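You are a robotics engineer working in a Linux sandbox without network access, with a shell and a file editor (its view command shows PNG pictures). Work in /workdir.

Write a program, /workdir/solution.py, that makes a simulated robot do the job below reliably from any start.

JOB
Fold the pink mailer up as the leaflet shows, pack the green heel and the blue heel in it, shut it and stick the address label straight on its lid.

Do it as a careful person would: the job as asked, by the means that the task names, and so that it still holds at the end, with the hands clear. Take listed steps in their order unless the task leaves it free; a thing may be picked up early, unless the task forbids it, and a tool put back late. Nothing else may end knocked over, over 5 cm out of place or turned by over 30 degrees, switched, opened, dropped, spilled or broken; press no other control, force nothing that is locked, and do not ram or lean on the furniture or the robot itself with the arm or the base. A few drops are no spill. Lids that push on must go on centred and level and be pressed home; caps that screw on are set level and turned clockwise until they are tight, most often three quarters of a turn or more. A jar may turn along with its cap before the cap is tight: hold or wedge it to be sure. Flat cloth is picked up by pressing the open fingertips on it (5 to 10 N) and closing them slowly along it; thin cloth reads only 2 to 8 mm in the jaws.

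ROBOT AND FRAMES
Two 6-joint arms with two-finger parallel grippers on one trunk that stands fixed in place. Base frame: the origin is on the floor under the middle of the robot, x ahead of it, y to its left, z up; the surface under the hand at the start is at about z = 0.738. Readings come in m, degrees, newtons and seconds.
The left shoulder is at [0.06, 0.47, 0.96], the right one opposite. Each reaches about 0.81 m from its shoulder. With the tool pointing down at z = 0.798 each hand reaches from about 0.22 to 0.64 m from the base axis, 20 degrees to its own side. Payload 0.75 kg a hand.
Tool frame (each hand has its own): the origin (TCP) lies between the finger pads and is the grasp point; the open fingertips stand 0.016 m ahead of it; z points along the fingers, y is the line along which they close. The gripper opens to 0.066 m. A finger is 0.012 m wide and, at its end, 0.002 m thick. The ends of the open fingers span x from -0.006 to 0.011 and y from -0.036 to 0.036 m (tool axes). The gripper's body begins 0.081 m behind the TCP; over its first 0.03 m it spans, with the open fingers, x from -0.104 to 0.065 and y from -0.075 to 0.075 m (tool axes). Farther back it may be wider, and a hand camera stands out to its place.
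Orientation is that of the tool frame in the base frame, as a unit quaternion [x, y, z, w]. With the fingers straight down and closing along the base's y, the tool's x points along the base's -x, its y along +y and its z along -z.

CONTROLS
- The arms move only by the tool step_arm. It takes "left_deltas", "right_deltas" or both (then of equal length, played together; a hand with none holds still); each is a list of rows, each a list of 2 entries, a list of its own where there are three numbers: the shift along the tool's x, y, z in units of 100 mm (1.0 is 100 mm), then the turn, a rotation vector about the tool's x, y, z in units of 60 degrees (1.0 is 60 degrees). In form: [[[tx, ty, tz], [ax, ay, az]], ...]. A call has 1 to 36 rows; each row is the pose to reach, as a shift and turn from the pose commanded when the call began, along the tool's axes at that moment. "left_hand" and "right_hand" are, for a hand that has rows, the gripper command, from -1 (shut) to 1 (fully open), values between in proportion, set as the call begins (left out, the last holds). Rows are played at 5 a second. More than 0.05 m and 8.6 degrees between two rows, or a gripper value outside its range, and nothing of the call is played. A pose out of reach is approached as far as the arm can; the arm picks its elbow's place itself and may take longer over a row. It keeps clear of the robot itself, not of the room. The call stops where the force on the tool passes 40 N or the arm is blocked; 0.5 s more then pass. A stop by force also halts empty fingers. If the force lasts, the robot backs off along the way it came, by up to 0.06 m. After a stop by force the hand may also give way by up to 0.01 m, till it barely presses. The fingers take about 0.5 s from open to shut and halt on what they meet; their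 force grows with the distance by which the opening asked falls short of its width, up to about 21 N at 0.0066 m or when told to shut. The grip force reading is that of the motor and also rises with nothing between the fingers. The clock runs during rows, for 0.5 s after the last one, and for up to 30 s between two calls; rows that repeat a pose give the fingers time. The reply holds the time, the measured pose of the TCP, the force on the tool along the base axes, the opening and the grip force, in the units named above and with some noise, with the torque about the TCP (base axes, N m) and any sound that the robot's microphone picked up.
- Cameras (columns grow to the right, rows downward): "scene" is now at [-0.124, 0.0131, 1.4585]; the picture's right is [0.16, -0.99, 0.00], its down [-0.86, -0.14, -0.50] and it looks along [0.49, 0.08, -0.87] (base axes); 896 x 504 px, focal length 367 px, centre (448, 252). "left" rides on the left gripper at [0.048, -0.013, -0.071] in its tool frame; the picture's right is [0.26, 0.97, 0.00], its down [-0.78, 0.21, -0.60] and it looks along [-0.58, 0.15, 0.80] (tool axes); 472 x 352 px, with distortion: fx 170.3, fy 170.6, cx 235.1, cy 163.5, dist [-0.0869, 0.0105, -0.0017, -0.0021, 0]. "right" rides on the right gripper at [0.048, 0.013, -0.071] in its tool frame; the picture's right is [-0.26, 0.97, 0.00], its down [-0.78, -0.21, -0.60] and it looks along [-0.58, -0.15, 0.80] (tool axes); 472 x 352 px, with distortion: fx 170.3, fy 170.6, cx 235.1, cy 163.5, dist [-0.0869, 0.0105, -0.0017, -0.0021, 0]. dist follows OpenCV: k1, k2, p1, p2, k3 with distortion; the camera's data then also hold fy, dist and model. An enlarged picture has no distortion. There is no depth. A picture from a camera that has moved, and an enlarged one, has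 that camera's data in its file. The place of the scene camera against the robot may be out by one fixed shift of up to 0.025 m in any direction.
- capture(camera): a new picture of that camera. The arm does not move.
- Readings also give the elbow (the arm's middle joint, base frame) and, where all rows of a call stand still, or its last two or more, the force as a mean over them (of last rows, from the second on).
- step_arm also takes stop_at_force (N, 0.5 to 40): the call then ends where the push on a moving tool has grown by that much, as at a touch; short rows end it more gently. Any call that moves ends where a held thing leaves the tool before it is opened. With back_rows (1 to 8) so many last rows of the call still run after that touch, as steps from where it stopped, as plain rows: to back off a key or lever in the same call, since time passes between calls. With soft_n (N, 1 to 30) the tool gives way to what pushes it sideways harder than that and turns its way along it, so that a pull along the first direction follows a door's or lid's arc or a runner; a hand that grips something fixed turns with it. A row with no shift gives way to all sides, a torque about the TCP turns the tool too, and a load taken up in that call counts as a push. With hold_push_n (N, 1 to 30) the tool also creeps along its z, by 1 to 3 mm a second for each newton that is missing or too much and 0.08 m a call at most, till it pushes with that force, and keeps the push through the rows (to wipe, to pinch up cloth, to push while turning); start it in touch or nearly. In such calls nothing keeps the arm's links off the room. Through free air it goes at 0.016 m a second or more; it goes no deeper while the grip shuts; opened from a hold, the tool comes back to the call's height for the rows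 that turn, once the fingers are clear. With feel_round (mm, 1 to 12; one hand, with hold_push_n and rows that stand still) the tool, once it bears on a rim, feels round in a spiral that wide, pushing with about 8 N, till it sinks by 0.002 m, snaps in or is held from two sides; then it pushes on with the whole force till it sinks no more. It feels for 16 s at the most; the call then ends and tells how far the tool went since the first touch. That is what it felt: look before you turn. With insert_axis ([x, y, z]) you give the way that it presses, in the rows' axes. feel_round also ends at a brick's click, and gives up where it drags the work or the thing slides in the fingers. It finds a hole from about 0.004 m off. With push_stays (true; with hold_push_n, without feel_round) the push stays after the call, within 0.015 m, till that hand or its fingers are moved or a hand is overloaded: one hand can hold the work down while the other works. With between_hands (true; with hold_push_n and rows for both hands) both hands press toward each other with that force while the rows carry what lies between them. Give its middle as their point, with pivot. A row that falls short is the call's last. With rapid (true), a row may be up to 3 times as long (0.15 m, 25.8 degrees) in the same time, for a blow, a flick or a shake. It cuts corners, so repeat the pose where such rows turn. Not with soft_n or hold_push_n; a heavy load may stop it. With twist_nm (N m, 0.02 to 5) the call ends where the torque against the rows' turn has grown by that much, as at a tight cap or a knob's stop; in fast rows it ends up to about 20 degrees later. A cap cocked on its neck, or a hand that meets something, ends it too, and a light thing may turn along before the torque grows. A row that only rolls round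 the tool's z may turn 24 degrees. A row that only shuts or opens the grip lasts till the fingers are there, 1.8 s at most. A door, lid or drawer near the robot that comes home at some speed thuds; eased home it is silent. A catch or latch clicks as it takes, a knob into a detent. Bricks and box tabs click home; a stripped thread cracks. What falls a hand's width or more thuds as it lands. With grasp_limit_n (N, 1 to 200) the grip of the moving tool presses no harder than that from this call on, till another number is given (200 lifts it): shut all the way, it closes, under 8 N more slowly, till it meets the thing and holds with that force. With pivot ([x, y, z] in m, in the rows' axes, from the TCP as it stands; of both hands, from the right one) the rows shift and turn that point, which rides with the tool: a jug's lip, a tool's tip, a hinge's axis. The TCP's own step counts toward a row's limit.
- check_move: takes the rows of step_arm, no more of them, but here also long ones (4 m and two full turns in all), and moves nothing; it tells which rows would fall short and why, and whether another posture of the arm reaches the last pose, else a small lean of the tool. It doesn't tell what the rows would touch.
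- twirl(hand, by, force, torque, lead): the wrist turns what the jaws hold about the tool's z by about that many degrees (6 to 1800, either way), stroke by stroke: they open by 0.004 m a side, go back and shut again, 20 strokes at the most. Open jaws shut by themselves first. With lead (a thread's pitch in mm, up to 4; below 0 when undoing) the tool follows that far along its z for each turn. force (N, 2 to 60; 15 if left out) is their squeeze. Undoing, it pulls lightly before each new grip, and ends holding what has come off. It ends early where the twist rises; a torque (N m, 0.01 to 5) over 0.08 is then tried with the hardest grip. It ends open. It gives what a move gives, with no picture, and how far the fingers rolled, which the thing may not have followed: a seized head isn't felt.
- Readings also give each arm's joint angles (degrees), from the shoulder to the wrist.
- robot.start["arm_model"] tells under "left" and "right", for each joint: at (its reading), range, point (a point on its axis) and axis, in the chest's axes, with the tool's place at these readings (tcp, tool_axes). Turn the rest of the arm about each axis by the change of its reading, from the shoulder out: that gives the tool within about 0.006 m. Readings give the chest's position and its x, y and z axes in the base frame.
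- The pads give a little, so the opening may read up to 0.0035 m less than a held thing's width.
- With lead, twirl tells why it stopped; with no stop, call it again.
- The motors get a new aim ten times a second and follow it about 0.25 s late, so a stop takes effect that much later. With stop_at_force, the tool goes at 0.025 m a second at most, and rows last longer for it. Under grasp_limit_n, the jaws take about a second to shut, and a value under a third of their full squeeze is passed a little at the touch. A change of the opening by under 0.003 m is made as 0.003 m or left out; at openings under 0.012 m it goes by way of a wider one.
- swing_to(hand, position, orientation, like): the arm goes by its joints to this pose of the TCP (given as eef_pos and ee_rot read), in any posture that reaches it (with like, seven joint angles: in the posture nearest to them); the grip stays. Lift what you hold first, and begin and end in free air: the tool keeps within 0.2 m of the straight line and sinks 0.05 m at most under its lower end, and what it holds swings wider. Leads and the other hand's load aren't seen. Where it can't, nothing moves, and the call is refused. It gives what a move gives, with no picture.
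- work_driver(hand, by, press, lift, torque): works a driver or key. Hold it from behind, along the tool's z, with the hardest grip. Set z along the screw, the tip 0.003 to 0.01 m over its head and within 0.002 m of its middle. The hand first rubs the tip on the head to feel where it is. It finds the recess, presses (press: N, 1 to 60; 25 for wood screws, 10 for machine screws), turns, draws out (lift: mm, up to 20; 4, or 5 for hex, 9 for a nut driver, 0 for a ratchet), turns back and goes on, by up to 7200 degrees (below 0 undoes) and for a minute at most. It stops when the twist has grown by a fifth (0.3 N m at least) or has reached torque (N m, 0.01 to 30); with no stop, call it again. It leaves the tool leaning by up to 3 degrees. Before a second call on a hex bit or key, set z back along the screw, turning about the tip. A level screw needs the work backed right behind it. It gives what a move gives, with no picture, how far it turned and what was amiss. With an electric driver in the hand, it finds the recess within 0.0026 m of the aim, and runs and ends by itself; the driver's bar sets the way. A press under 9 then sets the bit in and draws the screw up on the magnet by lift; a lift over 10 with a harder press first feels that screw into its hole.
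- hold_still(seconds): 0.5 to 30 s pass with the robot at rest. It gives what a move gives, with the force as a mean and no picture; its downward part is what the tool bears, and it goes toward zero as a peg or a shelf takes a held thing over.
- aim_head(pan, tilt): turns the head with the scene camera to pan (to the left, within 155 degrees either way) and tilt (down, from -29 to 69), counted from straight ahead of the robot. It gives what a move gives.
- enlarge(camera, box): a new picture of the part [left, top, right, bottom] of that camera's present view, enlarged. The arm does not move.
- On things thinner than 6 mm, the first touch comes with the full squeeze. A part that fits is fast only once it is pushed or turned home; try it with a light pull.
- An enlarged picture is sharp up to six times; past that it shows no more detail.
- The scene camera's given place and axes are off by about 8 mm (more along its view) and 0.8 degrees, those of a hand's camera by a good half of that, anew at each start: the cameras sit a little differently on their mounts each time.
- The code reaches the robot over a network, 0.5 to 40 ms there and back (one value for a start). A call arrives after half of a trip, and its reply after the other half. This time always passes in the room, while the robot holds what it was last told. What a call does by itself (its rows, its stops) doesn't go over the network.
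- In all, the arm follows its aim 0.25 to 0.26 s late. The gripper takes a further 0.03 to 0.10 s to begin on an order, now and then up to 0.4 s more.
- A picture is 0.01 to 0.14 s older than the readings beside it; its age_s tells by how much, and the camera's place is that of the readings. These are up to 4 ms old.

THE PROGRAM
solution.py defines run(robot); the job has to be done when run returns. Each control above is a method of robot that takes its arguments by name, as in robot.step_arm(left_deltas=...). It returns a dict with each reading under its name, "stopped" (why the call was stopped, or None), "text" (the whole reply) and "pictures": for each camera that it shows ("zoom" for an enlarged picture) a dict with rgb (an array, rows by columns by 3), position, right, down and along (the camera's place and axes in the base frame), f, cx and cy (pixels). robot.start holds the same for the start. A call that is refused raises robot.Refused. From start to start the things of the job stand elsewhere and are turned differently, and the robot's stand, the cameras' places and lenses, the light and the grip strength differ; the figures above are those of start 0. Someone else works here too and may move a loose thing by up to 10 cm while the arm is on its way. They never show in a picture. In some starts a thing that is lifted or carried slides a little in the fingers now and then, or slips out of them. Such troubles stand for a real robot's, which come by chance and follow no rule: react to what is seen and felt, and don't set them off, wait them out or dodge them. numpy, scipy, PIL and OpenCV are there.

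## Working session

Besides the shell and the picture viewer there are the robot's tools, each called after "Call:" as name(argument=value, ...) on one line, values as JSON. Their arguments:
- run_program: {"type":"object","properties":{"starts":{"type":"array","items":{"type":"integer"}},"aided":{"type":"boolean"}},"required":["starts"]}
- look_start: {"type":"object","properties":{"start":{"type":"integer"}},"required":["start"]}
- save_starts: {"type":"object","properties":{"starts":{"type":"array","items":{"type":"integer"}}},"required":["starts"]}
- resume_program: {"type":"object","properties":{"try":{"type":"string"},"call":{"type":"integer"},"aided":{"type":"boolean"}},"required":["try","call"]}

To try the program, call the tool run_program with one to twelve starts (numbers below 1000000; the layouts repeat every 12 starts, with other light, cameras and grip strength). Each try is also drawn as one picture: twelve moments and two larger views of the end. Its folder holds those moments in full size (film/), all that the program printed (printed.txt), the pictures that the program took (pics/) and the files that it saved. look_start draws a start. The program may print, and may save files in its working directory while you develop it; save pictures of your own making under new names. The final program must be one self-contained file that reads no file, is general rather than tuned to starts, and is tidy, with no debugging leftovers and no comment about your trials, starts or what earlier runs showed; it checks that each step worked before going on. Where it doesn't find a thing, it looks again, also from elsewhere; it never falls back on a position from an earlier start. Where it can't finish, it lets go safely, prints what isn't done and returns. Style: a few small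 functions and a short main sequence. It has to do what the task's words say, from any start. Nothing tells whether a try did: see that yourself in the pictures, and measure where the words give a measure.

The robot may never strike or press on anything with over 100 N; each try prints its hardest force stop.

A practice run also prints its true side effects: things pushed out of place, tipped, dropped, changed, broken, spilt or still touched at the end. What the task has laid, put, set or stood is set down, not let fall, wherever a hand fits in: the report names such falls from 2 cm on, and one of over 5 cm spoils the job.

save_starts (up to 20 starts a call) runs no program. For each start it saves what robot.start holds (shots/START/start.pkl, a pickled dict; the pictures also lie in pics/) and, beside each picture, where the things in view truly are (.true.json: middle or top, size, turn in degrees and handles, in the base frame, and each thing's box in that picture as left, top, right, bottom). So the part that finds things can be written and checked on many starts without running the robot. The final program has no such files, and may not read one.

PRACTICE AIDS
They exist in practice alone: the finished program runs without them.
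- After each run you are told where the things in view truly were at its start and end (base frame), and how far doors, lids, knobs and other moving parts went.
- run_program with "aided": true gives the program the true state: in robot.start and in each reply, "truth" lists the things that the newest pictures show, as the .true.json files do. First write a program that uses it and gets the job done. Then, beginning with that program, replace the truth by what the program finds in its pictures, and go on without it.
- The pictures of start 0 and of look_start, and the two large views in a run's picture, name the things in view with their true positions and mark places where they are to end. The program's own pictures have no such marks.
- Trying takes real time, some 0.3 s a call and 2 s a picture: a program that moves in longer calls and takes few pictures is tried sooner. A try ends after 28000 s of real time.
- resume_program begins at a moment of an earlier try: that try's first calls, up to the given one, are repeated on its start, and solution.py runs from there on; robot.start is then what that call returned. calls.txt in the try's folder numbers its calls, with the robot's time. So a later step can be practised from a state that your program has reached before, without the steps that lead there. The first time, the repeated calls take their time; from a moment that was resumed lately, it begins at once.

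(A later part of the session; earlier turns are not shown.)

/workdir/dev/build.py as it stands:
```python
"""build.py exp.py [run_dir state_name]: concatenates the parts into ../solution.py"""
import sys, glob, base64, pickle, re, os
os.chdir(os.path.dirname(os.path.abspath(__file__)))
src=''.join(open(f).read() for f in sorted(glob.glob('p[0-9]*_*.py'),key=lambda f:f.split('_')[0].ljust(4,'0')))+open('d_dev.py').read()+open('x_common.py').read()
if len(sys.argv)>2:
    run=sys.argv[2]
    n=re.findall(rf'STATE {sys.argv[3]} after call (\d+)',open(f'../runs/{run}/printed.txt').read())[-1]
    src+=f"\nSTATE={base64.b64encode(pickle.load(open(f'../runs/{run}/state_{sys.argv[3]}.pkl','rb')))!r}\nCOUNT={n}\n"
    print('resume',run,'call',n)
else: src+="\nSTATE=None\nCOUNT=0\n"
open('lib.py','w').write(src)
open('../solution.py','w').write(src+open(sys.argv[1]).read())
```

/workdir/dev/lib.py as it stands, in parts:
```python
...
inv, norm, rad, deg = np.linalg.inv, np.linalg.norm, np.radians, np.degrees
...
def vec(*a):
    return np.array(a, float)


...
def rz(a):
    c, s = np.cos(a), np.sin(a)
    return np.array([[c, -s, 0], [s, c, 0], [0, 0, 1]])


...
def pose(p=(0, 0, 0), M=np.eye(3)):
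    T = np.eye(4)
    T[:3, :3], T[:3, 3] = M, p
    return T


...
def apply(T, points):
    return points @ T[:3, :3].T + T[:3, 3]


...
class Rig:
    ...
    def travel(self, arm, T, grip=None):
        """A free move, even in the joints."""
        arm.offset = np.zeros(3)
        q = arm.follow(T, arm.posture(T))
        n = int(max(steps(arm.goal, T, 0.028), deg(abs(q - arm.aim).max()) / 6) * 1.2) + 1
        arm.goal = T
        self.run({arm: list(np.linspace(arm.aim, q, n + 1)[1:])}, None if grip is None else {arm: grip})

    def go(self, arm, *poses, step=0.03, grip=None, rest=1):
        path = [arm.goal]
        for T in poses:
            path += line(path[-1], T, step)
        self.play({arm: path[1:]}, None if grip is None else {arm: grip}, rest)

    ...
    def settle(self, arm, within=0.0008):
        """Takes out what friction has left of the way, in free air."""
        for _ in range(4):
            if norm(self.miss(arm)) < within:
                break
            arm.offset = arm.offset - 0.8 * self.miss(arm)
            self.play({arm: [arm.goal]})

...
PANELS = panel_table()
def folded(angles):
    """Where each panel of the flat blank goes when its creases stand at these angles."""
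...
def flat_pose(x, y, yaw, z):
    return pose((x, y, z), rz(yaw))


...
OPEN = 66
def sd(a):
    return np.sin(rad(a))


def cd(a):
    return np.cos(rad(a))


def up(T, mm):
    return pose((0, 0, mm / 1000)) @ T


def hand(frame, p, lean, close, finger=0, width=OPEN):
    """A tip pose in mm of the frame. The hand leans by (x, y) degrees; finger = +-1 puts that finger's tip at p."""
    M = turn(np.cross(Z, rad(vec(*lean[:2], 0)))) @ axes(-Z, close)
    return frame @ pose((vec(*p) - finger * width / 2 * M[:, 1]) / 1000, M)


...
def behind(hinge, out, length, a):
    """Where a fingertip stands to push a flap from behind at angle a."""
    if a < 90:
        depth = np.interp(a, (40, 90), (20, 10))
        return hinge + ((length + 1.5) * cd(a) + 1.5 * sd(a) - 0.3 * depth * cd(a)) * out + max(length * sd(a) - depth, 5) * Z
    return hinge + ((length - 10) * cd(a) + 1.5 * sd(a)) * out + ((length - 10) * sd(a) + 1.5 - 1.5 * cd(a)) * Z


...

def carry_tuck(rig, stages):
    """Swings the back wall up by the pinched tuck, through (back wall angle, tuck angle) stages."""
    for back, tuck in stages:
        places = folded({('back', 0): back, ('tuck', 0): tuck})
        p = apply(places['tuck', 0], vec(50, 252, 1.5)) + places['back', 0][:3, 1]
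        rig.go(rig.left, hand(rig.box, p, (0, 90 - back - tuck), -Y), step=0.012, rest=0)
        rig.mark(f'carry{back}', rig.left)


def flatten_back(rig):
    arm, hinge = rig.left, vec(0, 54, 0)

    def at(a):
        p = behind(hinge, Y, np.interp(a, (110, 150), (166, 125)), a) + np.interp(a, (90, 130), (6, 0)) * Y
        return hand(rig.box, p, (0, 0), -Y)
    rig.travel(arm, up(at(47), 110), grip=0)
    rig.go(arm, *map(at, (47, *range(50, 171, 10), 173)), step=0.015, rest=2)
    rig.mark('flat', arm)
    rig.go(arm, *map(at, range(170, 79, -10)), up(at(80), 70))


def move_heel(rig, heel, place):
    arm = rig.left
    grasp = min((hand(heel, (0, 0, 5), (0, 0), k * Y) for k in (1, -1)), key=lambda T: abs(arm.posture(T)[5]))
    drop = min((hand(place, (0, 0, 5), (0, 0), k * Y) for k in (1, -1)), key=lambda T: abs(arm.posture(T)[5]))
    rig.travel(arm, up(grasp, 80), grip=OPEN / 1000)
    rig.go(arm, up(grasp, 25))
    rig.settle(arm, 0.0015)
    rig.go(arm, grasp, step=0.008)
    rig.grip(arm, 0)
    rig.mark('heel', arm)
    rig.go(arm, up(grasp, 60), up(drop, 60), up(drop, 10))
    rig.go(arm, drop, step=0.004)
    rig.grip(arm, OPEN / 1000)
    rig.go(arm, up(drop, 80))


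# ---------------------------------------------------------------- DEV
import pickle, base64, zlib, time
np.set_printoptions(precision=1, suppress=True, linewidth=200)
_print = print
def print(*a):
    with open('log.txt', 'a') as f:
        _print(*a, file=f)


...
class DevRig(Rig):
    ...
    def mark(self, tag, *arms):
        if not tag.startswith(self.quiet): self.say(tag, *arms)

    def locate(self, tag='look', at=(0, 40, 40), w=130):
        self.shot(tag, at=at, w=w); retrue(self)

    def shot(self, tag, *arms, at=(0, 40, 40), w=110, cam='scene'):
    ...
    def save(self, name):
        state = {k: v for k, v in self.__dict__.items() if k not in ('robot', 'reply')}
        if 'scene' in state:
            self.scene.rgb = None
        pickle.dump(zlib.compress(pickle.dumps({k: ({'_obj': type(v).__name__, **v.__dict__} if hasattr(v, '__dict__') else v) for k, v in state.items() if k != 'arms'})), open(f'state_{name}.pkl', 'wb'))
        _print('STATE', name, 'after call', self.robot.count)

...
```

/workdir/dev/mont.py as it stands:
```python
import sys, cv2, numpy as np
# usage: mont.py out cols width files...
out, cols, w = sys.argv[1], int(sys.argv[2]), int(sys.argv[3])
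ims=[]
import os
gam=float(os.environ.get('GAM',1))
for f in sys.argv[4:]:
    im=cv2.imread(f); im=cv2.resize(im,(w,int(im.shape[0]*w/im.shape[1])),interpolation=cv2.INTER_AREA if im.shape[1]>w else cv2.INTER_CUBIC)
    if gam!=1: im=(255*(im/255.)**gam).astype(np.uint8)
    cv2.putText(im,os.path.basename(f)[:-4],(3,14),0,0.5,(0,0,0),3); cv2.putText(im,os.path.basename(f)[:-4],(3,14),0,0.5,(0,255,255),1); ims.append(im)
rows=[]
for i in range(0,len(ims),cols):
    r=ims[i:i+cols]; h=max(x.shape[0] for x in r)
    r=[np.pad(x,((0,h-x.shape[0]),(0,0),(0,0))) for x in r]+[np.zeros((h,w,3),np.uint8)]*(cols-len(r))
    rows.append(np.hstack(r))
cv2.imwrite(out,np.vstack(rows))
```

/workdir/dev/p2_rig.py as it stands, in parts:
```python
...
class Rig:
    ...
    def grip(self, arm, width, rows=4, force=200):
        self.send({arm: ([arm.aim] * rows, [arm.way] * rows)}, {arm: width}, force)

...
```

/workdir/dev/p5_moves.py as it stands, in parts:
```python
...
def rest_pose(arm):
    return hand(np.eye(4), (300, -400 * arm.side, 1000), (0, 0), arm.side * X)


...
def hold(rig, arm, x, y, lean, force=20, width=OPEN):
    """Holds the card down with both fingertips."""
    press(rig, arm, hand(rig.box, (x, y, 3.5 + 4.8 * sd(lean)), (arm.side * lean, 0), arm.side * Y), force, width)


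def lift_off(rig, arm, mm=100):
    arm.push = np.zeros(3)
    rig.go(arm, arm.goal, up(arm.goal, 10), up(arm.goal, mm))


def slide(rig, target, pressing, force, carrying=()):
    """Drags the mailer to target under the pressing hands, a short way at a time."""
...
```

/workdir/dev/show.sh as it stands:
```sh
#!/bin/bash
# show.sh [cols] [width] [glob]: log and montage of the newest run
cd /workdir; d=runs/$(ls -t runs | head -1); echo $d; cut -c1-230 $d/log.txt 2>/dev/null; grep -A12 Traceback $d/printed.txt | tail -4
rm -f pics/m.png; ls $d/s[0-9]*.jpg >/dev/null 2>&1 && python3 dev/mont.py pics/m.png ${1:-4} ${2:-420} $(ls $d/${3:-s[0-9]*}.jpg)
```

```bash
cd /workdir; dev/show.sh 4 400
```

```text
runs/032_start3
heel | l (-180,189,4) m(-1,-1,-1) F(0,2,7) w44.4 g32.0 |  | off 0.2 -0.1 0.0
0.25 0 left hand would fall short: row 2 (row 2: the arm would meet the robot's body; short by 0.011 m and 0.0 degree
0.25 -12 left hand would fall short: row 2 (row 2: the arm would meet the robot's body; short by 0.021 m and 0.0 degree
0.26 0 every row is in reach
0.26 -12 left hand would fall short: row 2 (row 2: the arm would meet the robot's body; short by 0.009 m and 0.0 degree
0.27 0 left hand would fall short: row 2 (row 2: the arm would meet the other arm; short by 0.092 m and 0.0 degrees; 
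0.27 -12 left hand would fall short: row 2 (row 2: the arm would meet the other arm; short by 0.104 m and 0.0 degrees; 
0.28 0 left hand would fall short: row 2 (row 2: the arm would meet the other arm; short by 0.098 m and 0.0 degrees; 
0.28 -12 left hand would fall short: row 2 (row 2: the arm would meet the other arm; short by 0.11 m and 0.0 degrees; a
0.29 0 left hand would fall short: row 2 (row 2: the arm would meet the other arm; short by 0.1 m and 0.0 degrees; an
0.29 -12 left hand would fall short: row 2 (row 2: the arm would meet the other arm; short by 0.112 m and 0.0 degrees; 
look |  | off -0.7 0.2 0.0
edge | l (38,245,6) m(-2,2,2) F(1,15,1) w60.0 g9.0 | r (47,128,6) m(1,0,0) F(-2,-11,24) w66.0 g0.0 | T3 | off 0.7 -0.7 0.5
arc6 | l (38,246,8) m(-2,4,-1) F(5,23,-4) w57.0 g7.5 | T6 | off 0.7 -0.7 0.5
arc12 | l (39,246,20) m(-1,5,6) F(0,16,-2) w52.2 g7.5 | T19 | off 0.7 -0.7 0.5
arc18 | l (38,246,27) m(-2,6,6) F(5,20,0) w46.7 g5.6 | T26 | off 0.7 -0.7 0.5
arc24 | l (38,245,34) m(-2,7,9) F(6,21,2) w40.0 g5.1 | T36 | off 0.7 -0.7 0.5
arc30 | l (39,243,43) m(-1,8,12) F(-1,12,5) w29.2 g5.5 | T48 | off 0.7 -0.7 0.5
50.92153360284133
look | T19 | off 0.7 -0.3 0.5
look | T19 | off -2.0 0.1 0.1
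pinch | l (46,229,37) m(-4,3,6) F(0,6,15) w2.8 g32.1 | T75 | off -0.2 -1.5 0.4
carry5 | l (47,227,45) m(-3,0,-2) F(-7,-8,0) w2.1 g32.2 | B1 L2 T75 | off -0.2 -1.0 0.1
carry15 | l (48,223,71) m(-2,1,-5) F(2,4,-3) w1.8 g32.2 | B8 L6 T66 | off -0.1 -1.0 0.1 t1
carry30 | l (50,206,113) m(0,2,-3) F(6,8,-2) w1.8 g32.3 | B18 L13 T50 rfe2 rbe1 ro2 | off -0.5 -2.0 0.5 t2
carry45 | l (50,180,149) m(0,3,-2) F(11,14,1) w1.8 g31.7 | B34 L13 T34 rfe2 rbe1 ro2 | off -0.5 -2.0 0.5 t2
carry60 | l (50,144,178) m(0,3,0) F(9,10,2) w1.8 g32.0 | B50 L12 T25 rfe1 rbe1 ro2 | off -0.5 -2.0 0.5 t2
look | B50 L7 T34 rfe1 rbe1 ro-5 rt5 | off -1.7 -5.1 -1.7 t1
carry75 | l (46,103,196) m(-4,5,1) F(9,12,4) w2.1 g31.8 | B66 L8 T17 rfe1 rbe1 ro1 rt1 | off -1.0 -3.9 1.7 t1
carry90 | l (46,54,203) m(-4,5,3) F(5,8,4) w1.8 g31.9 | B81 L8 T12 rfe1 rbe1 ro1 rt1 | off -1.0 -3.9 1.7 t1
carry108 | l (48,-6,194) m(-2,4,5) F(4,3,5) w1.8 g31.8 | B100 L8 T7 rfe1 rbe1 ro1 rt1 | off -1.0 -3.9 1.7 t1
top | B100 L8 T7 rfe1 rbe1 ro1 rt1 | off -1.0 -3.9 1.7 t1
look | B44 L1 T36 rfe1 rbe1 rt1 | off -1.0 -2.9 1.6
look | B44 L1 T36 rfe1 rbe1 rt1 | off -0.1 0.7 -0.3
edge | l (45,-87,3) m(0,-4,-1) F(-8,-21,8) w52.2 g11.1 | r (57,29,6) m(2,0,0) F(-1,12,25) w34.7 g0.1 | B44 L1 lfe1 rfe1 rbe1 rt1 | off 0.1 0.1 0.2
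arc6 | l (44,-88,3) m(-1,-6,-7) F(0,-15,-4) w46.7 g7.8 | B43 L1 lfe1 rfe1 rbe1 rt1 | off -0.0 2.2 0.1
arc12 | l (44,-88,8) m(-1,-7,-7) F(0,-16,-4) w38.9 g8.1 | F6 B42 lfe1 rfe1 rbe1 rt1 | off -0.1 6.2 -0.3
arc18 | l (40,-64,23) m(-5,16,1) F(1,0,-3) w17.5 g0.1 | B42 lfe1 rfe1 rbe1 rt1 | off -0.1 7.2 -0.2
6.3429256981459075
look | B42 lfe1 rfe1 rbe1 rt1 | off -0.2 7.0 -0.2
look | B42 lfe1 rfe1 rbe1 | off -2.6 0.8 -0.2
flat | l (1,-60,16) m(1,0,-1) F(1,2,2) w0.0 g25.3 | B40 lfe1 rfe1 rbe1 | off 0.0 0.0 -0.0
look | B40 T36 rfe1 rbe1 | off 0.1 0.2 -0.1
```

```bash
cd /workdir/dev
cat > clash.py <<'E'
"""Offline clearance of the gripper from the mailer's panels (mm)."""
from lib import *
def boxpts(lo,hi,s=5):
    return np.stack(np.meshgrid(*[np.linspace(a,b,int((b-a)/s)+2) for a,b in zip(lo,hi)]),-1).reshape(-1,3)
def gripper(side,w):
    parts={}
    for f in (1,-1):
        P=[]
        for d in np.r_[0:62:2.,65:98:4]:
            h=4.8+min(d,60)*.364; a=w/2+d*.087; b=w/2+2+min(d,60)*.445
            P.append(boxpts((-h,a,-d),(h,b,-d),3))
        parts[f'f{f:+d}']=np.vstack(P)*(1,f,1)
    r=boxpts((-27,-75,-125),(20,75,-97)); r[:,0]=-3.5+(r[:,0]+3.5)*np.interp(abs(r[:,1]),(30,75),(1.15,.65))
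    parts['rail']=r; parts['body']=boxpts((-34,-30,-230),(27,30,-125),8)
    parts['cam']=boxpts((39,side*14.5-11,-106),(62,side*14.5+11,-83))
    parts['block']=np.vstack([boxpts((-108,-22,-140),(-62,22,-105)),boxpts((-62,-10,-150),(-30,10,-125))])
    return parts
def gaps(T,side,w,angles,below=6):
    """T: tip pose in the mailer's frame (m)."""
    out=[]; places=folded(angles)
    for pn,P in gripper(side,w).items():
        P=P@T[:3,:3].T+T[:3,3]*1000
        if P[:,2].min()<below+3: out.append(f'{pn}/floor {P[:,2].min()-3:.0f}')
        for name,(_,_,_,C) in PANELS.items():
            if apply(places[name],C)[:,2].max()<2: continue
            Q=apply(inv(places[name]),P); C=cv2.convexHull(C[:,:2].astype(np.float32))[:,0].astype(float)
            E=np.roll(C,-1,0)-C; N=E[:,::-1]*(1,-1)/norm(E,axis=1,keepdims=True); N*=np.sign(((C-C.mean(0))*N).sum(1))[:,None]
            inpl=((Q[:,None,:2]-C)*N).sum(2).max(1); d=np.hypot(np.maximum(inpl,0),np.maximum(abs(Q[:,2]-1.5)-1.5,0)); k=d.argmin(); g=d[k]
            h=Q[inpl<0,2]-1.5
            if g<2.5 and len(h) and h.max()>-1.5 and h.min()<1.5:
                g=-min(h.max()+1.5,1.5-h.min(),-inpl[abs(Q[:,2]-1.5)<4].min())
                k=np.flatnonzero(inpl<0)[h.argmax() if h.max()<-h.min() else h.argmin()]
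            if g<below: out.append(f"{pn}/{name[0].replace(' ','')}{'l r'[name[1]+1].strip()} {g:.0f}@z{P[k,2]:.0f}")
    return '; '.join(out)
E
python3 - <<'E'
s=open('p5_moves.py').read()
i=s.index('def carry_tuck'); j=s.index('def move_heel')
s=s[:i]+'''def carry_tuck(rig, stages):
    """Moves the pinched tuck through stages: the angles of the floor about its front crease, the back wall, the tuck."""
    for floor, back, tuck in stages:
        places = folded({('front', 0): floor, ('back', 0): back, ('tuck', 0): tuck})
        p = apply(inv(places['front', 0]), apply(places['tuck', 0], vec(50, 252, 1.5)) + places['back', 0][:3, 1])
        rig.go(rig.left, hand(rig.box, p, (0, 90 - floor - back - tuck), -Y), step=0.012, rest=0)
        rig.mark(f'carry{floor},{back}', rig.left)


def flatten_back(rig):
    arm, hinge = rig.left, vec(0, 54, 0)

    def at(a):
        p = behind(hinge, Y, np.interp(a, (110, 150), (166, 110)), a) + np.interp(a, (90, 130), (6, 0)) * Y
        return hand(rig.box, p, (0, 0), -Y)
    rig.travel(arm, up(at(52), 110), grip=0)
    rig.go(arm, *map(at, (52, *range(60, 171, 10), 175)), step=0.015, rest=2)
    rig.mark('flat', arm)
    rig.go(arm, *map(at, range(170, 79, -10)), up(at(80), 70))


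def flatten_front(rig, arm):
    hinge, close = vec(arm.side * 35, -54, 0), arm.side * Y

    def at(a, width, z=0):
        return hand(rig.box, behind(hinge, -Y, 60, a) + z * Z, (arm.side * 15, -11), close, -arm.side, width)
    start = pose(rig.box[:3, 1] * -0.003) @ at(10, OPEN, 1)
    rig.travel(arm, up(start, 70), grip=OPEN / 1000)
    rig.go(arm, up(start, 30))
    rig.settle(arm, 0.0015)
    rig.go(arm, start, *[at(a, OPEN) for a in range(20, 101, 10)], step=0.008)
    rig.mark('front up', arm)
    rig.go(arm, *[at(a, OPEN) for a in (80, 60, 40)], at(40, OPEN, 45))
    rig.go(arm, at(35, 0, 45), grip=0)
    rig.go(arm, at(35, 0, 15), *[at(a, 0, 4 * (a < 90)) for a in (*range(50, 171, 10), 173)], step=0.008, rest=2)
    rig.mark('front flat', arm)
    rig.go(arm, *[at(a, 0) for a in range(170, 69, -20)], at(70, 0, 40))


# An ear's angle, the hand's lean outward and backward, its twist, the fingertip's height and its gap from the ear.
EAR_WAYS = {
    1: [(-8, 33, 5, 25, 14, 3), (25, 33, 5, 25, 14, 5), (60, 33, -5, 25, 16, 7), (90, 30, -12, 25, 20, 7),
        (120, 25, -20, 25, 26, 7), (150, 20, -25, 25, 28, 7), (175, 15, -25, 20, 28, 4)],
    -1: [(-8, 15, -5, 0, 14, 2), (25, 20, -5, 10, 14, 4), (60, 25, -5, 25, 16, 6), (90, 25, -5, 35, 18, 7),
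         (120, 20, 0, 35, 20, 8), (150, 15, 0, 35, 20, 8), (175, 15, 0, 35, 20, 5)]}


def ear_pose(frame, side, wall, angle):
    angles, *columns = np.transpose(EAR_WAYS[wall])
    out, back, twist, z, gap = (np.interp(angle, angles, column) for column in columns)
    p = vec(side * (85 + 38 * cd(angle) + gap * sd(angle)), wall * (54 - 38 * sd(angle) + gap * cd(angle)), z)
    return hand(frame, p, (side * out, back), rz(rad(side * twist)) @ Y * side, side * wall, 40)


def fold_ear(rig, arm, wall):
    """Swings an ear of the front (-1) or back (1) wall right round, so that it springs back to square."""
    def at(angle):
        return ear_pose(rig.box, arm.side, wall, angle)
    outside = pose(rig.box[:3, 0] * arm.side * 0.035) @ up(at(-8), 20)
    rig.travel(arm, pose(rig.box[:3, 0] * arm.side * 0.03) @ up(outside, 60), grip=0.04)
    rig.go(arm, outside, at(-8))
    for angles in ((5, 20, 35), (50, 65, 80, 95), (110, 125, 140), (155, 175)):
        rig.go(arm, *map(at, angles), step=0.006)
        rig.mark(f'ear{angles[-1]}', arm)
    rig.go(arm, *map(at, range(160, 69, -15)), pose(rig.box[:3, 0] * arm.side * 0.08) @ up(at(70), 70))


'''+s[j:]
open('p5_moves.py','w').write(s)
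E
python3 build.py e12.py >/dev/null; cat > t1.py <<'E'
from clash import *
for wall in (1,-1):
  for e in (-8,0,25,45,60,90,120,150,170):
    ang={('back',0):90,('tuck',0):36,('front',0):20 if wall>0 else 90,('back ear',1):max(e,0) if wall>0 else 90,('front ear',1):0 if wall>0 else max(e,0)}
    print(wall,e,gaps(ear_pose(np.eye(4),1,wall,e),1,40,ang))
E
python3 t1.py
```

```text
(no output)
```

```bash
cd /workdir/dev; python3 build.py e12.py; python3 t1.py; ls -la t1.py clash.py; tail -3 p5_moves.py
```

```text
-rw-r--r-- 1 agent agent 2035 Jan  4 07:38 clash.py
-rw-r--r-- 1 agent agent  300 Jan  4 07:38 t1.py
    rig.go(arm, drop, step=0.004)
    rig.grip(arm, OPEN / 1000)
    rig.go(arm, up(drop, 80))
```

```bash
cd /workdir/dev; sed -i 's/^from lib import \*/from lib import *\nfrom builtins import print/' clash.py; rm -f log.txt; python3 t1.py
```

```text
1 -8 f+1/backearr 5@z17; f-1/floor 2; cam/wingr -1@z116
1 0 f+1/backearr 0@z17; f-1/floor 2; cam/wingr 3@z110
1 25 f+1/backearr 0@z17; f-1/floor 2
1 45 f+1/backearr 1@z17; f-1/floor -0
1 60 f+1/backearr 1@z18; f-1/floor -2
1 90 f+1/backearr 1@z23; f-1/floor -1; rail/wingr 4@z120
1 120 f+1/backearr 2@z28; f-1/floor 2
1 150 f+1/backearr 4@z30; f-1/floor 3
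1 170 f+1/back 3@z62; f+1/lid 2@z83; f+1/backearr 0@z58; f+1/wingr 1@z91; f-1/floor 4; rail/lid -2@z137; rail/wingr 0@z141
-1 -8 f-1/frontearr 6@z13
-1 0 f-1/frontearr 1@z13
-1 25 f-1/frontearr 1@z16
-1 45 f-1/frontearr 2@z17; rail/wingr 2@z122
-1 60 f+1/backearr 3@z49; f-1/frontearr 2@z18; rail/wingr -6@z123
-1 90 f+1/backearr -13@z55; f+1/wingr 3@z86; f-1/frontearr 2@z19; rail/lid 5@z137; rail/wingr -11@z130
-1 120 f+1/lid -2@z82; f+1/wingr -2@z87; f-1/front 6@z65; f-1/frontearr 0@z56; rail/lid -19@z142; rail/wingr -19@z151; block/wingr 6@z110
-1 150 f-1/front -3@z60; f-1/frontearr -13@z58; rail/lid -8@z151; block/wingr -3@z110
-1 170 f-1/front -17@z60; f-1/frontearr -19@z54; rail/lid 6@z151; block/wingr 5@z111
```

```bash
cd /workdir/dev; python3 - <<'E'
s=open('p5_moves.py').read()
i=s.index('EAR_WAYS = {'); j=s.index('def ear_pose')
s=s[:i]+'''EAR_WAYS = {
    1: [(-8, 36, 5, 30, 18, 3), (25, 36, 5, 30, 18, 5), (60, 35, -5, 30, 23, 7), (90, 32, -14, 30, 27, 7),
        (120, 25, -24, 30, 31, 6), (150, 20, -28, 30, 32, 5), (175, 15, -28, 30, 32, 3)],
    -1: [(-8, 25, -8, -30, 16, 3), (25, 28, -8, -30, 16, 5), (60, 32, -5, -35, 19, 7), (90, 30, -5, -40, 22, 7),
         (120, 22, -3, -45, 22, 7), (150, 15, 3, -45, 22, 7), (175, 12, 10, -45, 22, 5)]}


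'''+s[j:]
open('p5_moves.py','w').write(s)
E
cat > e12.py <<'E'

@guarded
def run(rig, L, R):
    z = rig.box[2, 3]; rig.quiet = ('leg', 'landed', 'carry')
    carry_tuck(rig, [(0, 5, 73), (0, 15, 66), (0, 30, 55), (0, 45, 42), (0, 62, 35)])
    slide(rig, flat_pose(0.36, 0.13, rad(-90), z), [R], 12, [L]); rig.locate()
    carry_tuck(rig, [(0, 75, 30), (0, 90, 20), (0, 105, 10), (0, 120, 0), (0, 132, -10)])
    rig.shot('top', L, at=(0, 40, 60), w=130)
    carry_tuck(rig, [(0, 110, 5), (0, 90, 20), (0, 75, 30), (0, 62, 35)])
    lift_off(rig, R, 30); rig.go(R, pose((-.09, 0, 0)) @ R.goal); hold(rig, R, 60, -78, 28, 26, 24); rig.locate(); rig.save('d')
    rig.quiet = ()
    carry_tuck(rig, [(10, 62, 30), (20, 62, 25), (35, 62, 15), (52, 62, 5)])
    rig.shot('tip', L, at=(0, 0, 80), w=130); rig.quiet = ('carry',)
    carry_tuck(rig, [(35, 62, 15), (20, 62, 25)])
    lift_off(rig, R, 50)
    carry_tuck(rig, [(10, 62, 30), (0, 62, 35)])
    rig.grip(L, 0.066); rig.go(L, up(L.goal, 50)); rig.locate(); rig.save('e')
    rig.go(R, pose((0, -.1, 0)) @ R.goal); hold(rig, R, 178, 0, 15, 24); rig.locate()
    flatten_back(rig); rig.locate(); rig.save('f')
    rig.travel(L, rest_pose(L))
    fold_ear(rig, L, 1); rig.locate(); rig.save('g')
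E
python3 build.py e12.py 032_start3 c && python3 dry.py | tail -1; python3 t1.py
```

```text
resume 032_start3 call 142
dry ok, s 122.0
1 -8 f+1/backearr 4@z47; f-1/floor 3; cam/wingr 5@z115
1 0 f+1/backearr -1@z47; f-1/floor 3
1 25 f+1/backearr 0@z21; f-1/floor 3
1 45 f+1/backearr 1@z23; f-1/floor 3
1 60 f+1/backearr 1@z25; f-1/floor 3
1 90 f+1/backearr 1@z30; f-1/floor 3
1 120 f+1/backearr 1@z33; f-1/floor 4
1 150 f+1/backearr 2@z33; f-1/floor 5
1 170 f+1/back 3@z63; f+1/lid 2@z98; f+1/backearr -1@z33; f+1/wingr 3@z98; rail/lid 4@z143
-1 -8 f-1/frontearr 5@z18
-1 0 f-1/frontearr -0@z18
-1 25 f+1/floor 6; f-1/frontearr -0@z18
-1 45 f+1/floor 5; f-1/frontearr 0@z20
-1 60 f+1/floor 4; f-1/frontearr 1@z22
-1 90 f-1/frontearr 1@z25; cam/wingr 1@z109
-1 120 f-1/front 4@z63; f-1/frontearr -1@z47; cam/wingr -1@z107
-1 150 f+1/backearr -7@z22; f-1/front -1@z60; f-1/frontearr -10@z58; cam/lid -0@z123; cam/wingr 4@z123
-1 170 f+1/backearr -8@z42; f-1/front -9@z61; f-1/frontearr -12@z54; rail/wingr 4@z114; cam/lid 4@z116
```

```bash
cd /workdir/dev; sed -i 's/(-8, 36, 5, 30, 18, 3), (25, 36, 5, 30, 18, 5)/(-8, 36, 7, 28, 17, 3), (25, 36, 6, 30, 18, 5)/' p5_moves.py; python3 build.py e12.py 032_start3 c; python3 t1.py | head -2
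```

```text
resume 032_start3 call 142
1 -8 f+1/backearr 5@z20; f-1/floor 4; cam/wingr 1@z117
1 0 f+1/backearr -0@z20; f-1/floor 4
```

Call:
resume_program(try="032_start3", call=142, aided=true)

```text
start 3: the program ran to its end; ended at 255 s after 29 calls; force stops 0; side effects: sp box flap is still touched; picture: runs/033_start3/film.png
truly, at the start (base frame, m): pink mailer middle [0.337, 0.037, 0.745], turned -104.0 degrees; green heel middle [0.36, 0.385, 0.753], turned -7.0 degrees; pink mailer inside top [0.341, 0.036, 0.747], turned -104.0 degrees; blue heel middle [0.531, 0.244, 0.753], turned 15.0 degrees; address label middle [0.428, -0.192, 0.819], turned -121.0 degrees; pink mailer right outer wall middle [0.308, -0.078, 0.745], turned to -0.0 degrees (shut 90.0, open 0.0); pink mailer right back ear middle [0.391, -0.089, 0.745], turned to 0.0 degrees (shut 90.0, open 0.0); pink mailer right wall top middle [0.3, -0.111, 0.745], turned to 0.0 degrees (shut 90.0, open 0.0); pink mailer back wall middle [0.419, 0.016, 0.745], turned to -0.0 degrees (shut 90.0, open 0.0); pink mailer right inner wall middle [0.292, -0.143, 0.745], turned to 0.0 degrees (shut 90.0, open 0.0); pink mailer right front ear middle [0.23, -0.048, 0.745], turned to -0.0 degrees (shut 90.0, open 0.0); pink mailer right lid wing middle [0.476, -0.101, 0.745], turned to 0.0 degrees (shut 90.0, open 0.0); pink mailer front wall middle [0.256, 0.058, 0.745], turned to 0.0 degrees (shut 90.0, open 0.0); pink mailer lid middle [0.5, -0.004, 0.745], turned to -0.0 degrees (shut 90.0, open 0.0); label feeder middle [0.469, -0.217, 0.781], turned -121.0 degrees; pink mailer left back ear middle [0.445, 0.122, 0.745], turned to 0.0 degrees (shut 90.0, open 0.0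)
truly, at the end (base frame, m): pink mailer middle [0.325, 0.132, 0.747], turned -91.0 degrees; green heel middle [0.359, 0.501, 0.753], turned 0.0 degrees; pink mailer inside top [0.329, 0.132, 0.748], turned -91.0 degrees; blue heel middle [0.458, 0.501, 0.753], turned 1.0 degrees; address label middle [0.428, -0.192, 0.819], turned -121.0 degrees; pink mailer tuck flap middle [0.455, 0.127, 0.919], turned to 34.3 degrees (shut 90.0, open 0.0); pink mailer right front ear middle [0.24, 0.024, 0.746], turned to 1.4 degrees (shut 90.0, open 0.0); pink mailer front wall middle [0.241, 0.133, 0.747], turned to 0.0 degrees (shut 90.0, open 0.0); pink mailer right outer wall middle [0.323, 0.013, 0.745], turned to 1.0 degrees (shut 90.0, open 0.0); pink mailer lid middle [0.434, 0.129, 0.846], turned to 3.9 degrees (shut 90.0, open 0.0); pink mailer right lid wing middle [0.433, 0.029, 0.844], turned to 0.1 degrees (shut 90.0, open 0.0); pink mailer right wall top middle [0.323, -0.021, 0.745], turned to 0.9 degrees (shut 90.0, open 0.0); pink mailer right inner wall middle [0.323, -0.054, 0.747], turned to 1.3 degrees (shut 90.0, open 0.0); pink mailer right back ear middle [0.393, 0.022, 0.77], turned to -1.5 degrees (shut 90.0, open 0.0); pink mailer back wall middle [0.395, 0.13, 0.773], turned to 58.8 degrees (shut 90.0, open 0.0); pink mailer left lid wing middle [0.436, 0.228, 0.848], turned to 0.0 degrees (shut 90.0, open 0.0)
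truly, parts that move: pink mailer right outer wall turns from 90 (shut) to 0 (open) degrees: -0 at the start, -9 to 2.8 on the way, 1 at the end; pink mailer right back ear turns from 90 (shut) to 0 (open) degrees: 0 at the start, -3.5 to 1.4 on the way, -1.5 at the end; pink mailer right wall top turns from 90 (shut) to 0 (open) degrees: 0 at the start, 0 to 9 on the way, 0.9 at the end; pink mailer back wall turns from 90 (shut) to 0 (open) degrees: -0 at the start, -0 to 129.8 on the way, 58.8 at the end; pink mailer right inner wall turns from 90 (shut) to 0 (open) degrees: 0 at the start, 0 to 1.7 on the way, 1.3 at the end; pink mailer right front ear turns from 90 (shut) to 0 (open) degrees: -0 at the start, -0 to 2.6 on the way, 1.4 at the end; pink mailer right lid wing turns from 90 (shut) to 0 (open) degrees: 0 at the start, 0 to 0.1 on the way, 0.1 at the end; pink mailer front wall turns from 90 (shut) to 0 (open) degrees: 0 at the start, 0 to 0 on the way, 0 at the end
```

```bash
cd /workdir; dev/show.sh 4 400
```

```text
runs/033_start3
look | B45 L6 T44 rfe1 rbe1 ro-9 rt9 ri2 | off -1.3 -36.0 -0.6 t2
top | l (49,-75,153) m(-1,0,0) F(0,-1,6) w2.1 g32.0 | B130 L8 T-24 rfe3 rbe-4 ro3 rt1 ri1 | off -1.8 4.0 -1.4 t3
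   ! right hand out of reach, approached as far as the arm can: row 1 (row 1: the arm would meet the robot's body; short by 0.013 m and 1.0 degrees)
FAILED a pose was out of reach
failed | l (50,130,184) m(0,2,3) F(-6,-6,0) w1.8 g31.9 | r (58,-78,19) m(-2,0,7) F(7,-2,7) w24.6 g0.1 | B59 L4 T34 rfe1 rbe-2 ro1 rt1 ri1 | off -0.3 1.1 -0.1 t1
```

```bash
cd /workdir/dev; cat > e12.py <<'E'

@guarded
def run(rig, L, R):
    z = rig.box[2, 3]; rig.quiet = ('leg', 'landed', 'carry')
    carry_tuck(rig, [(0, 5, 73), (0, 15, 66), (0, 30, 55), (0, 45, 42), (0, 62, 30), (0, 75, 20), (0, 90, 10), (0, 105, 0), (0, 120, -10), (0, 134, -20)])
    rig.shot('top', L, at=(0, 40, 60), w=130)
    carry_tuck(rig, [(0, 110, 5), (0, 90, 20), (0, 75, 30), (0, 64, 33)])
    lift_off(rig, R, 50); rig.locate()
    for _ in range(2):
        rig.box = flat_pose(0.36, 0.13, rad(-90), z) if _ == 0 else rig.box
        if _ == 0: carry_tuck(rig, [(0, 60, 33)])
        else: carry_tuck(rig, [(0, 64, 33)])
        rig.locate()
    rig.save('c')
    hold(rig, R, 60, -76, 28, 26, 24); rig.locate(); rig.save('d')
    rig.quiet = ()
    carry_tuck(rig, [(10, 62, 30), (20, 62, 25), (35, 62, 15), (52, 62, 5)])
    rig.shot('tip', L, at=(0, 0, 80), w=130); rig.quiet = ('carry',)
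    carry_tuck(rig, [(35, 62, 15), (20, 62, 25)])
    lift_off(rig, R, 50)
    carry_tuck(rig, [(10, 62, 30), (0, 62, 35)])
    rig.grip(L, 0.066); rig.go(L, up(L.goal, 50)); rig.locate(); rig.save('e')
    rig.go(R, pose((0, -.1, 0)) @ R.goal); hold(rig, R, 178, 0, 15, 24); rig.locate()
    flatten_back(rig); rig.locate(); rig.save('f')
    rig.travel(L, rest_pose(L))
    fold_ear(rig, L, 1); rig.locate(); rig.save('g')
E
python3 build.py e12.py 032_start3 c && python3 dry.py | tail -1
```

```text
resume 032_start3 call 142
dry ok, s 98.4
```

Call:
resume_program(try="032_start3", call=142, aided=true)

```text
start 3: the program ran to its end; ended at 316 s after 65 calls; force stops 0; side effects: sp box right inner is still touched; picture: runs/034_start3/film.png
truly, at the start (base frame, m): pink mailer middle [0.337, 0.037, 0.745], turned -104.0 degrees; green heel middle [0.36, 0.385, 0.753], turned -7.0 degrees; pink mailer inside top [0.341, 0.036, 0.747], turned -104.0 degrees; blue heel middle [0.531, 0.244, 0.753], turned 15.0 degrees; address label middle [0.428, -0.192, 0.819], turned -121.0 degrees; pink mailer right outer wall middle [0.308, -0.078, 0.745], turned to -0.0 degrees (shut 90.0, open 0.0); pink mailer right back ear middle [0.391, -0.089, 0.745], turned to 0.0 degrees (shut 90.0, open 0.0); pink mailer right wall top middle [0.3, -0.111, 0.745], turned to 0.0 degrees (shut 90.0, open 0.0); pink mailer back wall middle [0.419, 0.016, 0.745], turned to -0.0 degrees (shut 90.0, open 0.0); pink mailer right inner wall middle [0.292, -0.143, 0.745], turned to 0.0 degrees (shut 90.0, open 0.0); pink mailer right front ear middle [0.23, -0.048, 0.745], turned to -0.0 degrees (shut 90.0, open 0.0); pink mailer right lid wing middle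 [0.476, -0.101, 0.745], turned to 0.0 degrees (shut 90.0, open 0.0); pink mailer front wall middle [0.256, 0.058, 0.745], turned to 0.0 degrees (shut 90.0, open 0.0); pink mailer lid middle [0.5, -0.004, 0.745], turned to -0.0 degrees (shut 90.0, open 0.0); label feeder middle [0.469, -0.217, 0.781], turned -121.0 degrees; pink mailer left back ear middle [0.445, 0.122, 0.745], turned to 0.0 degrees (shut 90.0, open 0.0)
truly, at the end (base frame, m): pink mailer middle [0.352, 0.131, 0.746], turned -91.0 degrees; green heel middle [0.359, 0.501, 0.753], turned 0.0 degrees; pink mailer inside top [0.356, 0.131, 0.748], turned -91.0 degrees; blue heel middle [0.458, 0.501, 0.753], turned 1.0 degrees; address label middle [0.428, -0.192, 0.819], turned -121.0 degrees; pink mailer right inner wall middle [0.347, -0.055, 0.745], turned to 0.2 degrees (shut 90.0, open 0.0); pink mailer right wall top middle [0.348, -0.021, 0.745], turned to -0.2 degrees (shut 90.0, open 0.0); pink mailer right outer wall middle [0.349, 0.012, 0.745], turned to 0.7 degrees (shut 90.0, open 0.0); pink mailer left inner wall middle [0.357, 0.317, 0.745], turned to 1.2 degrees (shut 90.0, open 0.0); pink mailer right back ear middle [0.416, 0.021, 0.771], turned to -0.7 degrees (shut 90.0, open 0.0); pink mailer left wall top middle [0.356, 0.284, 0.745], turned to 1.2 degrees (shut 90.0, open 0.0); pink mailer right front ear middle [0.266, 0.025, 0.751], turned to 1.4 degrees (shut 90.0, open 0.0); pink mailer left outer wall middle [0.355, 0.25, 0.747], turned to -2.8 degrees (shut 90.0, open 0.0); pink mailer left lid wing middle [0.418, 0.217, 0.856], turned to 58.2 degrees (shut 90.0, open 0.0); pink mailer left back ear middle [0.4, 0.22, 0.784], turned to 76.5 degrees (shut 90.0, open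 0.0); pink mailer right lid wing middle [0.432, 0.029, 0.853], turned to 0.1 degrees (shut 90.0, open 0.0)
truly, parts that move: pink mailer right outer wall turns from 90 (shut) to 0 (open) degrees: -0 at the start, -0 to 2.7 on the way, 0.7 at the end; pink mailer right back ear turns from 90 (shut) to 0 (open) degrees: 0 at the start, -11.9 to 1.4 on the way, -0.7 at the end; pink mailer right wall top turns from 90 (shut) to 0 (open) degrees: 0 at the start, -0.2 to 1.7 on the way, -0.2 at the end; pink mailer back wall turns from 90 (shut) to 0 (open) degrees: -0 at the start, -0 to 142.6 on the way, 56.8 at the end; pink mailer right inner wall turns from 90 (shut) to 0 (open) degrees: 0 at the start, 0 to 0.3 on the way, 0.2 at the end; pink mailer right front ear turns from 90 (shut) to 0 (open) degrees: -0 at the start, -0 to 2.4 on the way, 1.4 at the end; pink mailer right lid wing turns from 90 (shut) to 0 (open) degrees: 0 at the start, 0 to 0.1 on the way, 0.1 at the end; pink mailer front wall turns from 90 (shut) to 0 (open) degrees: 0 at the start, -0.1 to 47.4 on the way, 9.6 at the end
STATE c after call 163
STATE d after call 170
STATE e after call 183
STATE f after call 198
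STATE g after call 207
```

```bash
cd /workdir; dev/show.sh 4 400
```

```text
runs/034_start3
top | l (50,-76,152) m(0,-1,1) F(-1,-3,6) w2.5 g32.5 | B131 L8 T-32 rfe2 rbe-2 ro2 | off -0.5 -2.0 0.5 t2
look | B60 L4 T33 rfe2 rbe-1 ro2 rt1 | off -0.5 -2.0 0.5 t2
look | B56 L3 T34 rfe2 rbe-1 ro2 rt1 | off -2.1 -6.2 0.1 t2
look | B57 L3 T37 rfe2 rbe-1 ro3 rt1 | off -2.9 -14.8 0.1 t3
look | B57 L3 T36 rfe2 rbe-1 ro2 rt1 | off -0.1 1.1 -0.2 t2
carry10,62 | l (51,97,206) m(1,0,-4) F(7,7,1) w1.8 g32.4 | F5 B66 L3 T27 rfe2 rbe-1 ro2 rt1 | off 0.2 -0.4 -0.2 t5
carry20,62 | l (50,61,228) m(0,0,-7) F(8,6,-1) w1.8 g31.8 | F14 B68 L3 T22 rfe2 rbe-2 ro2 rt1 | off 0.5 -1.6 -0.3 t14
carry35,62 | l (50,3,252) m(0,1,-6) F(7,5,-2) w1.8 g32.2 | F29 B68 L2 T12 rfe2 rbe-2 ro2 rt1 | off 0.5 -6.9 -0.2 t29
carry52,62 | l (48,-70,263) m(-2,1,-4) F(6,3,0) w1.8 g32.0 | F47 B67 L1 T3 rfe2 rbe-1 ro2 rt1 | off 0.6 -17.9 -1.0 t48
tip | l (48,-70,263) m(-2,1,-4) F(6,3,0) w1.8 g32.0 | F47 B67 L1 T3 rfe2 rbe-1 ro2 rt1 | off 0.6 -17.9 -1.0 t48
look | F17 B61 L1 T6 rfe1 rbe-1 ro1 rt1 | off 1.9 9.0 -0.6
look | F17 B61 L1 T6 rfe1 rbe-1 | off 0.2 0.0 -0.0
flat | l (1,-36,26) m(1,10,14) F(-8,1,24) w0.0 g24.9 | B143 L56 T-19 rfe1 rbe-12 | off -0.0 -0.0 -0.0
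look | F10 B79 L28 rfe1 rbe-1 | off 0.0 0.0 -0.0
ear35 | l (-129,22,14) m(-1,2,0) F(1,7,-4) w40.3 g0.5 | lbe37 rfe1 rbe-1 | off 0.0 -0.2 -0.0
ear95 | l (-108,9,20) m(-13,9,2) F(-17,4,4) w39.8 g0.1 | lbe69 lo-13 lt6 li4 lw6 rfe2 rbe-1 ro3 | off 0.3 0.6 -0.4 t3
ear140 | l (-70,10,19) m(-2,0,-2) F(-6,-3,2) w39.8 g0.0 | B74 lbe124 lo-3 lt1 li1 lw103 rbe-1 ro1 | off 1.5 3.1 -0.8 t1
ear175 | l (-55,30,20) m(1,-3,-1) F(-5,-4,3) w39.8 g0.0 | B57 lbe148 lo-3 lt1 lw104 rfe1 rbe-1 ro1 | off 1.7 3.0 -0.6 t1
look | lbe76 lo-3 lt1 li1 lw58 rfe1 rbe-1 ro1 | off 1.9 3.0 -0.9 t1
```

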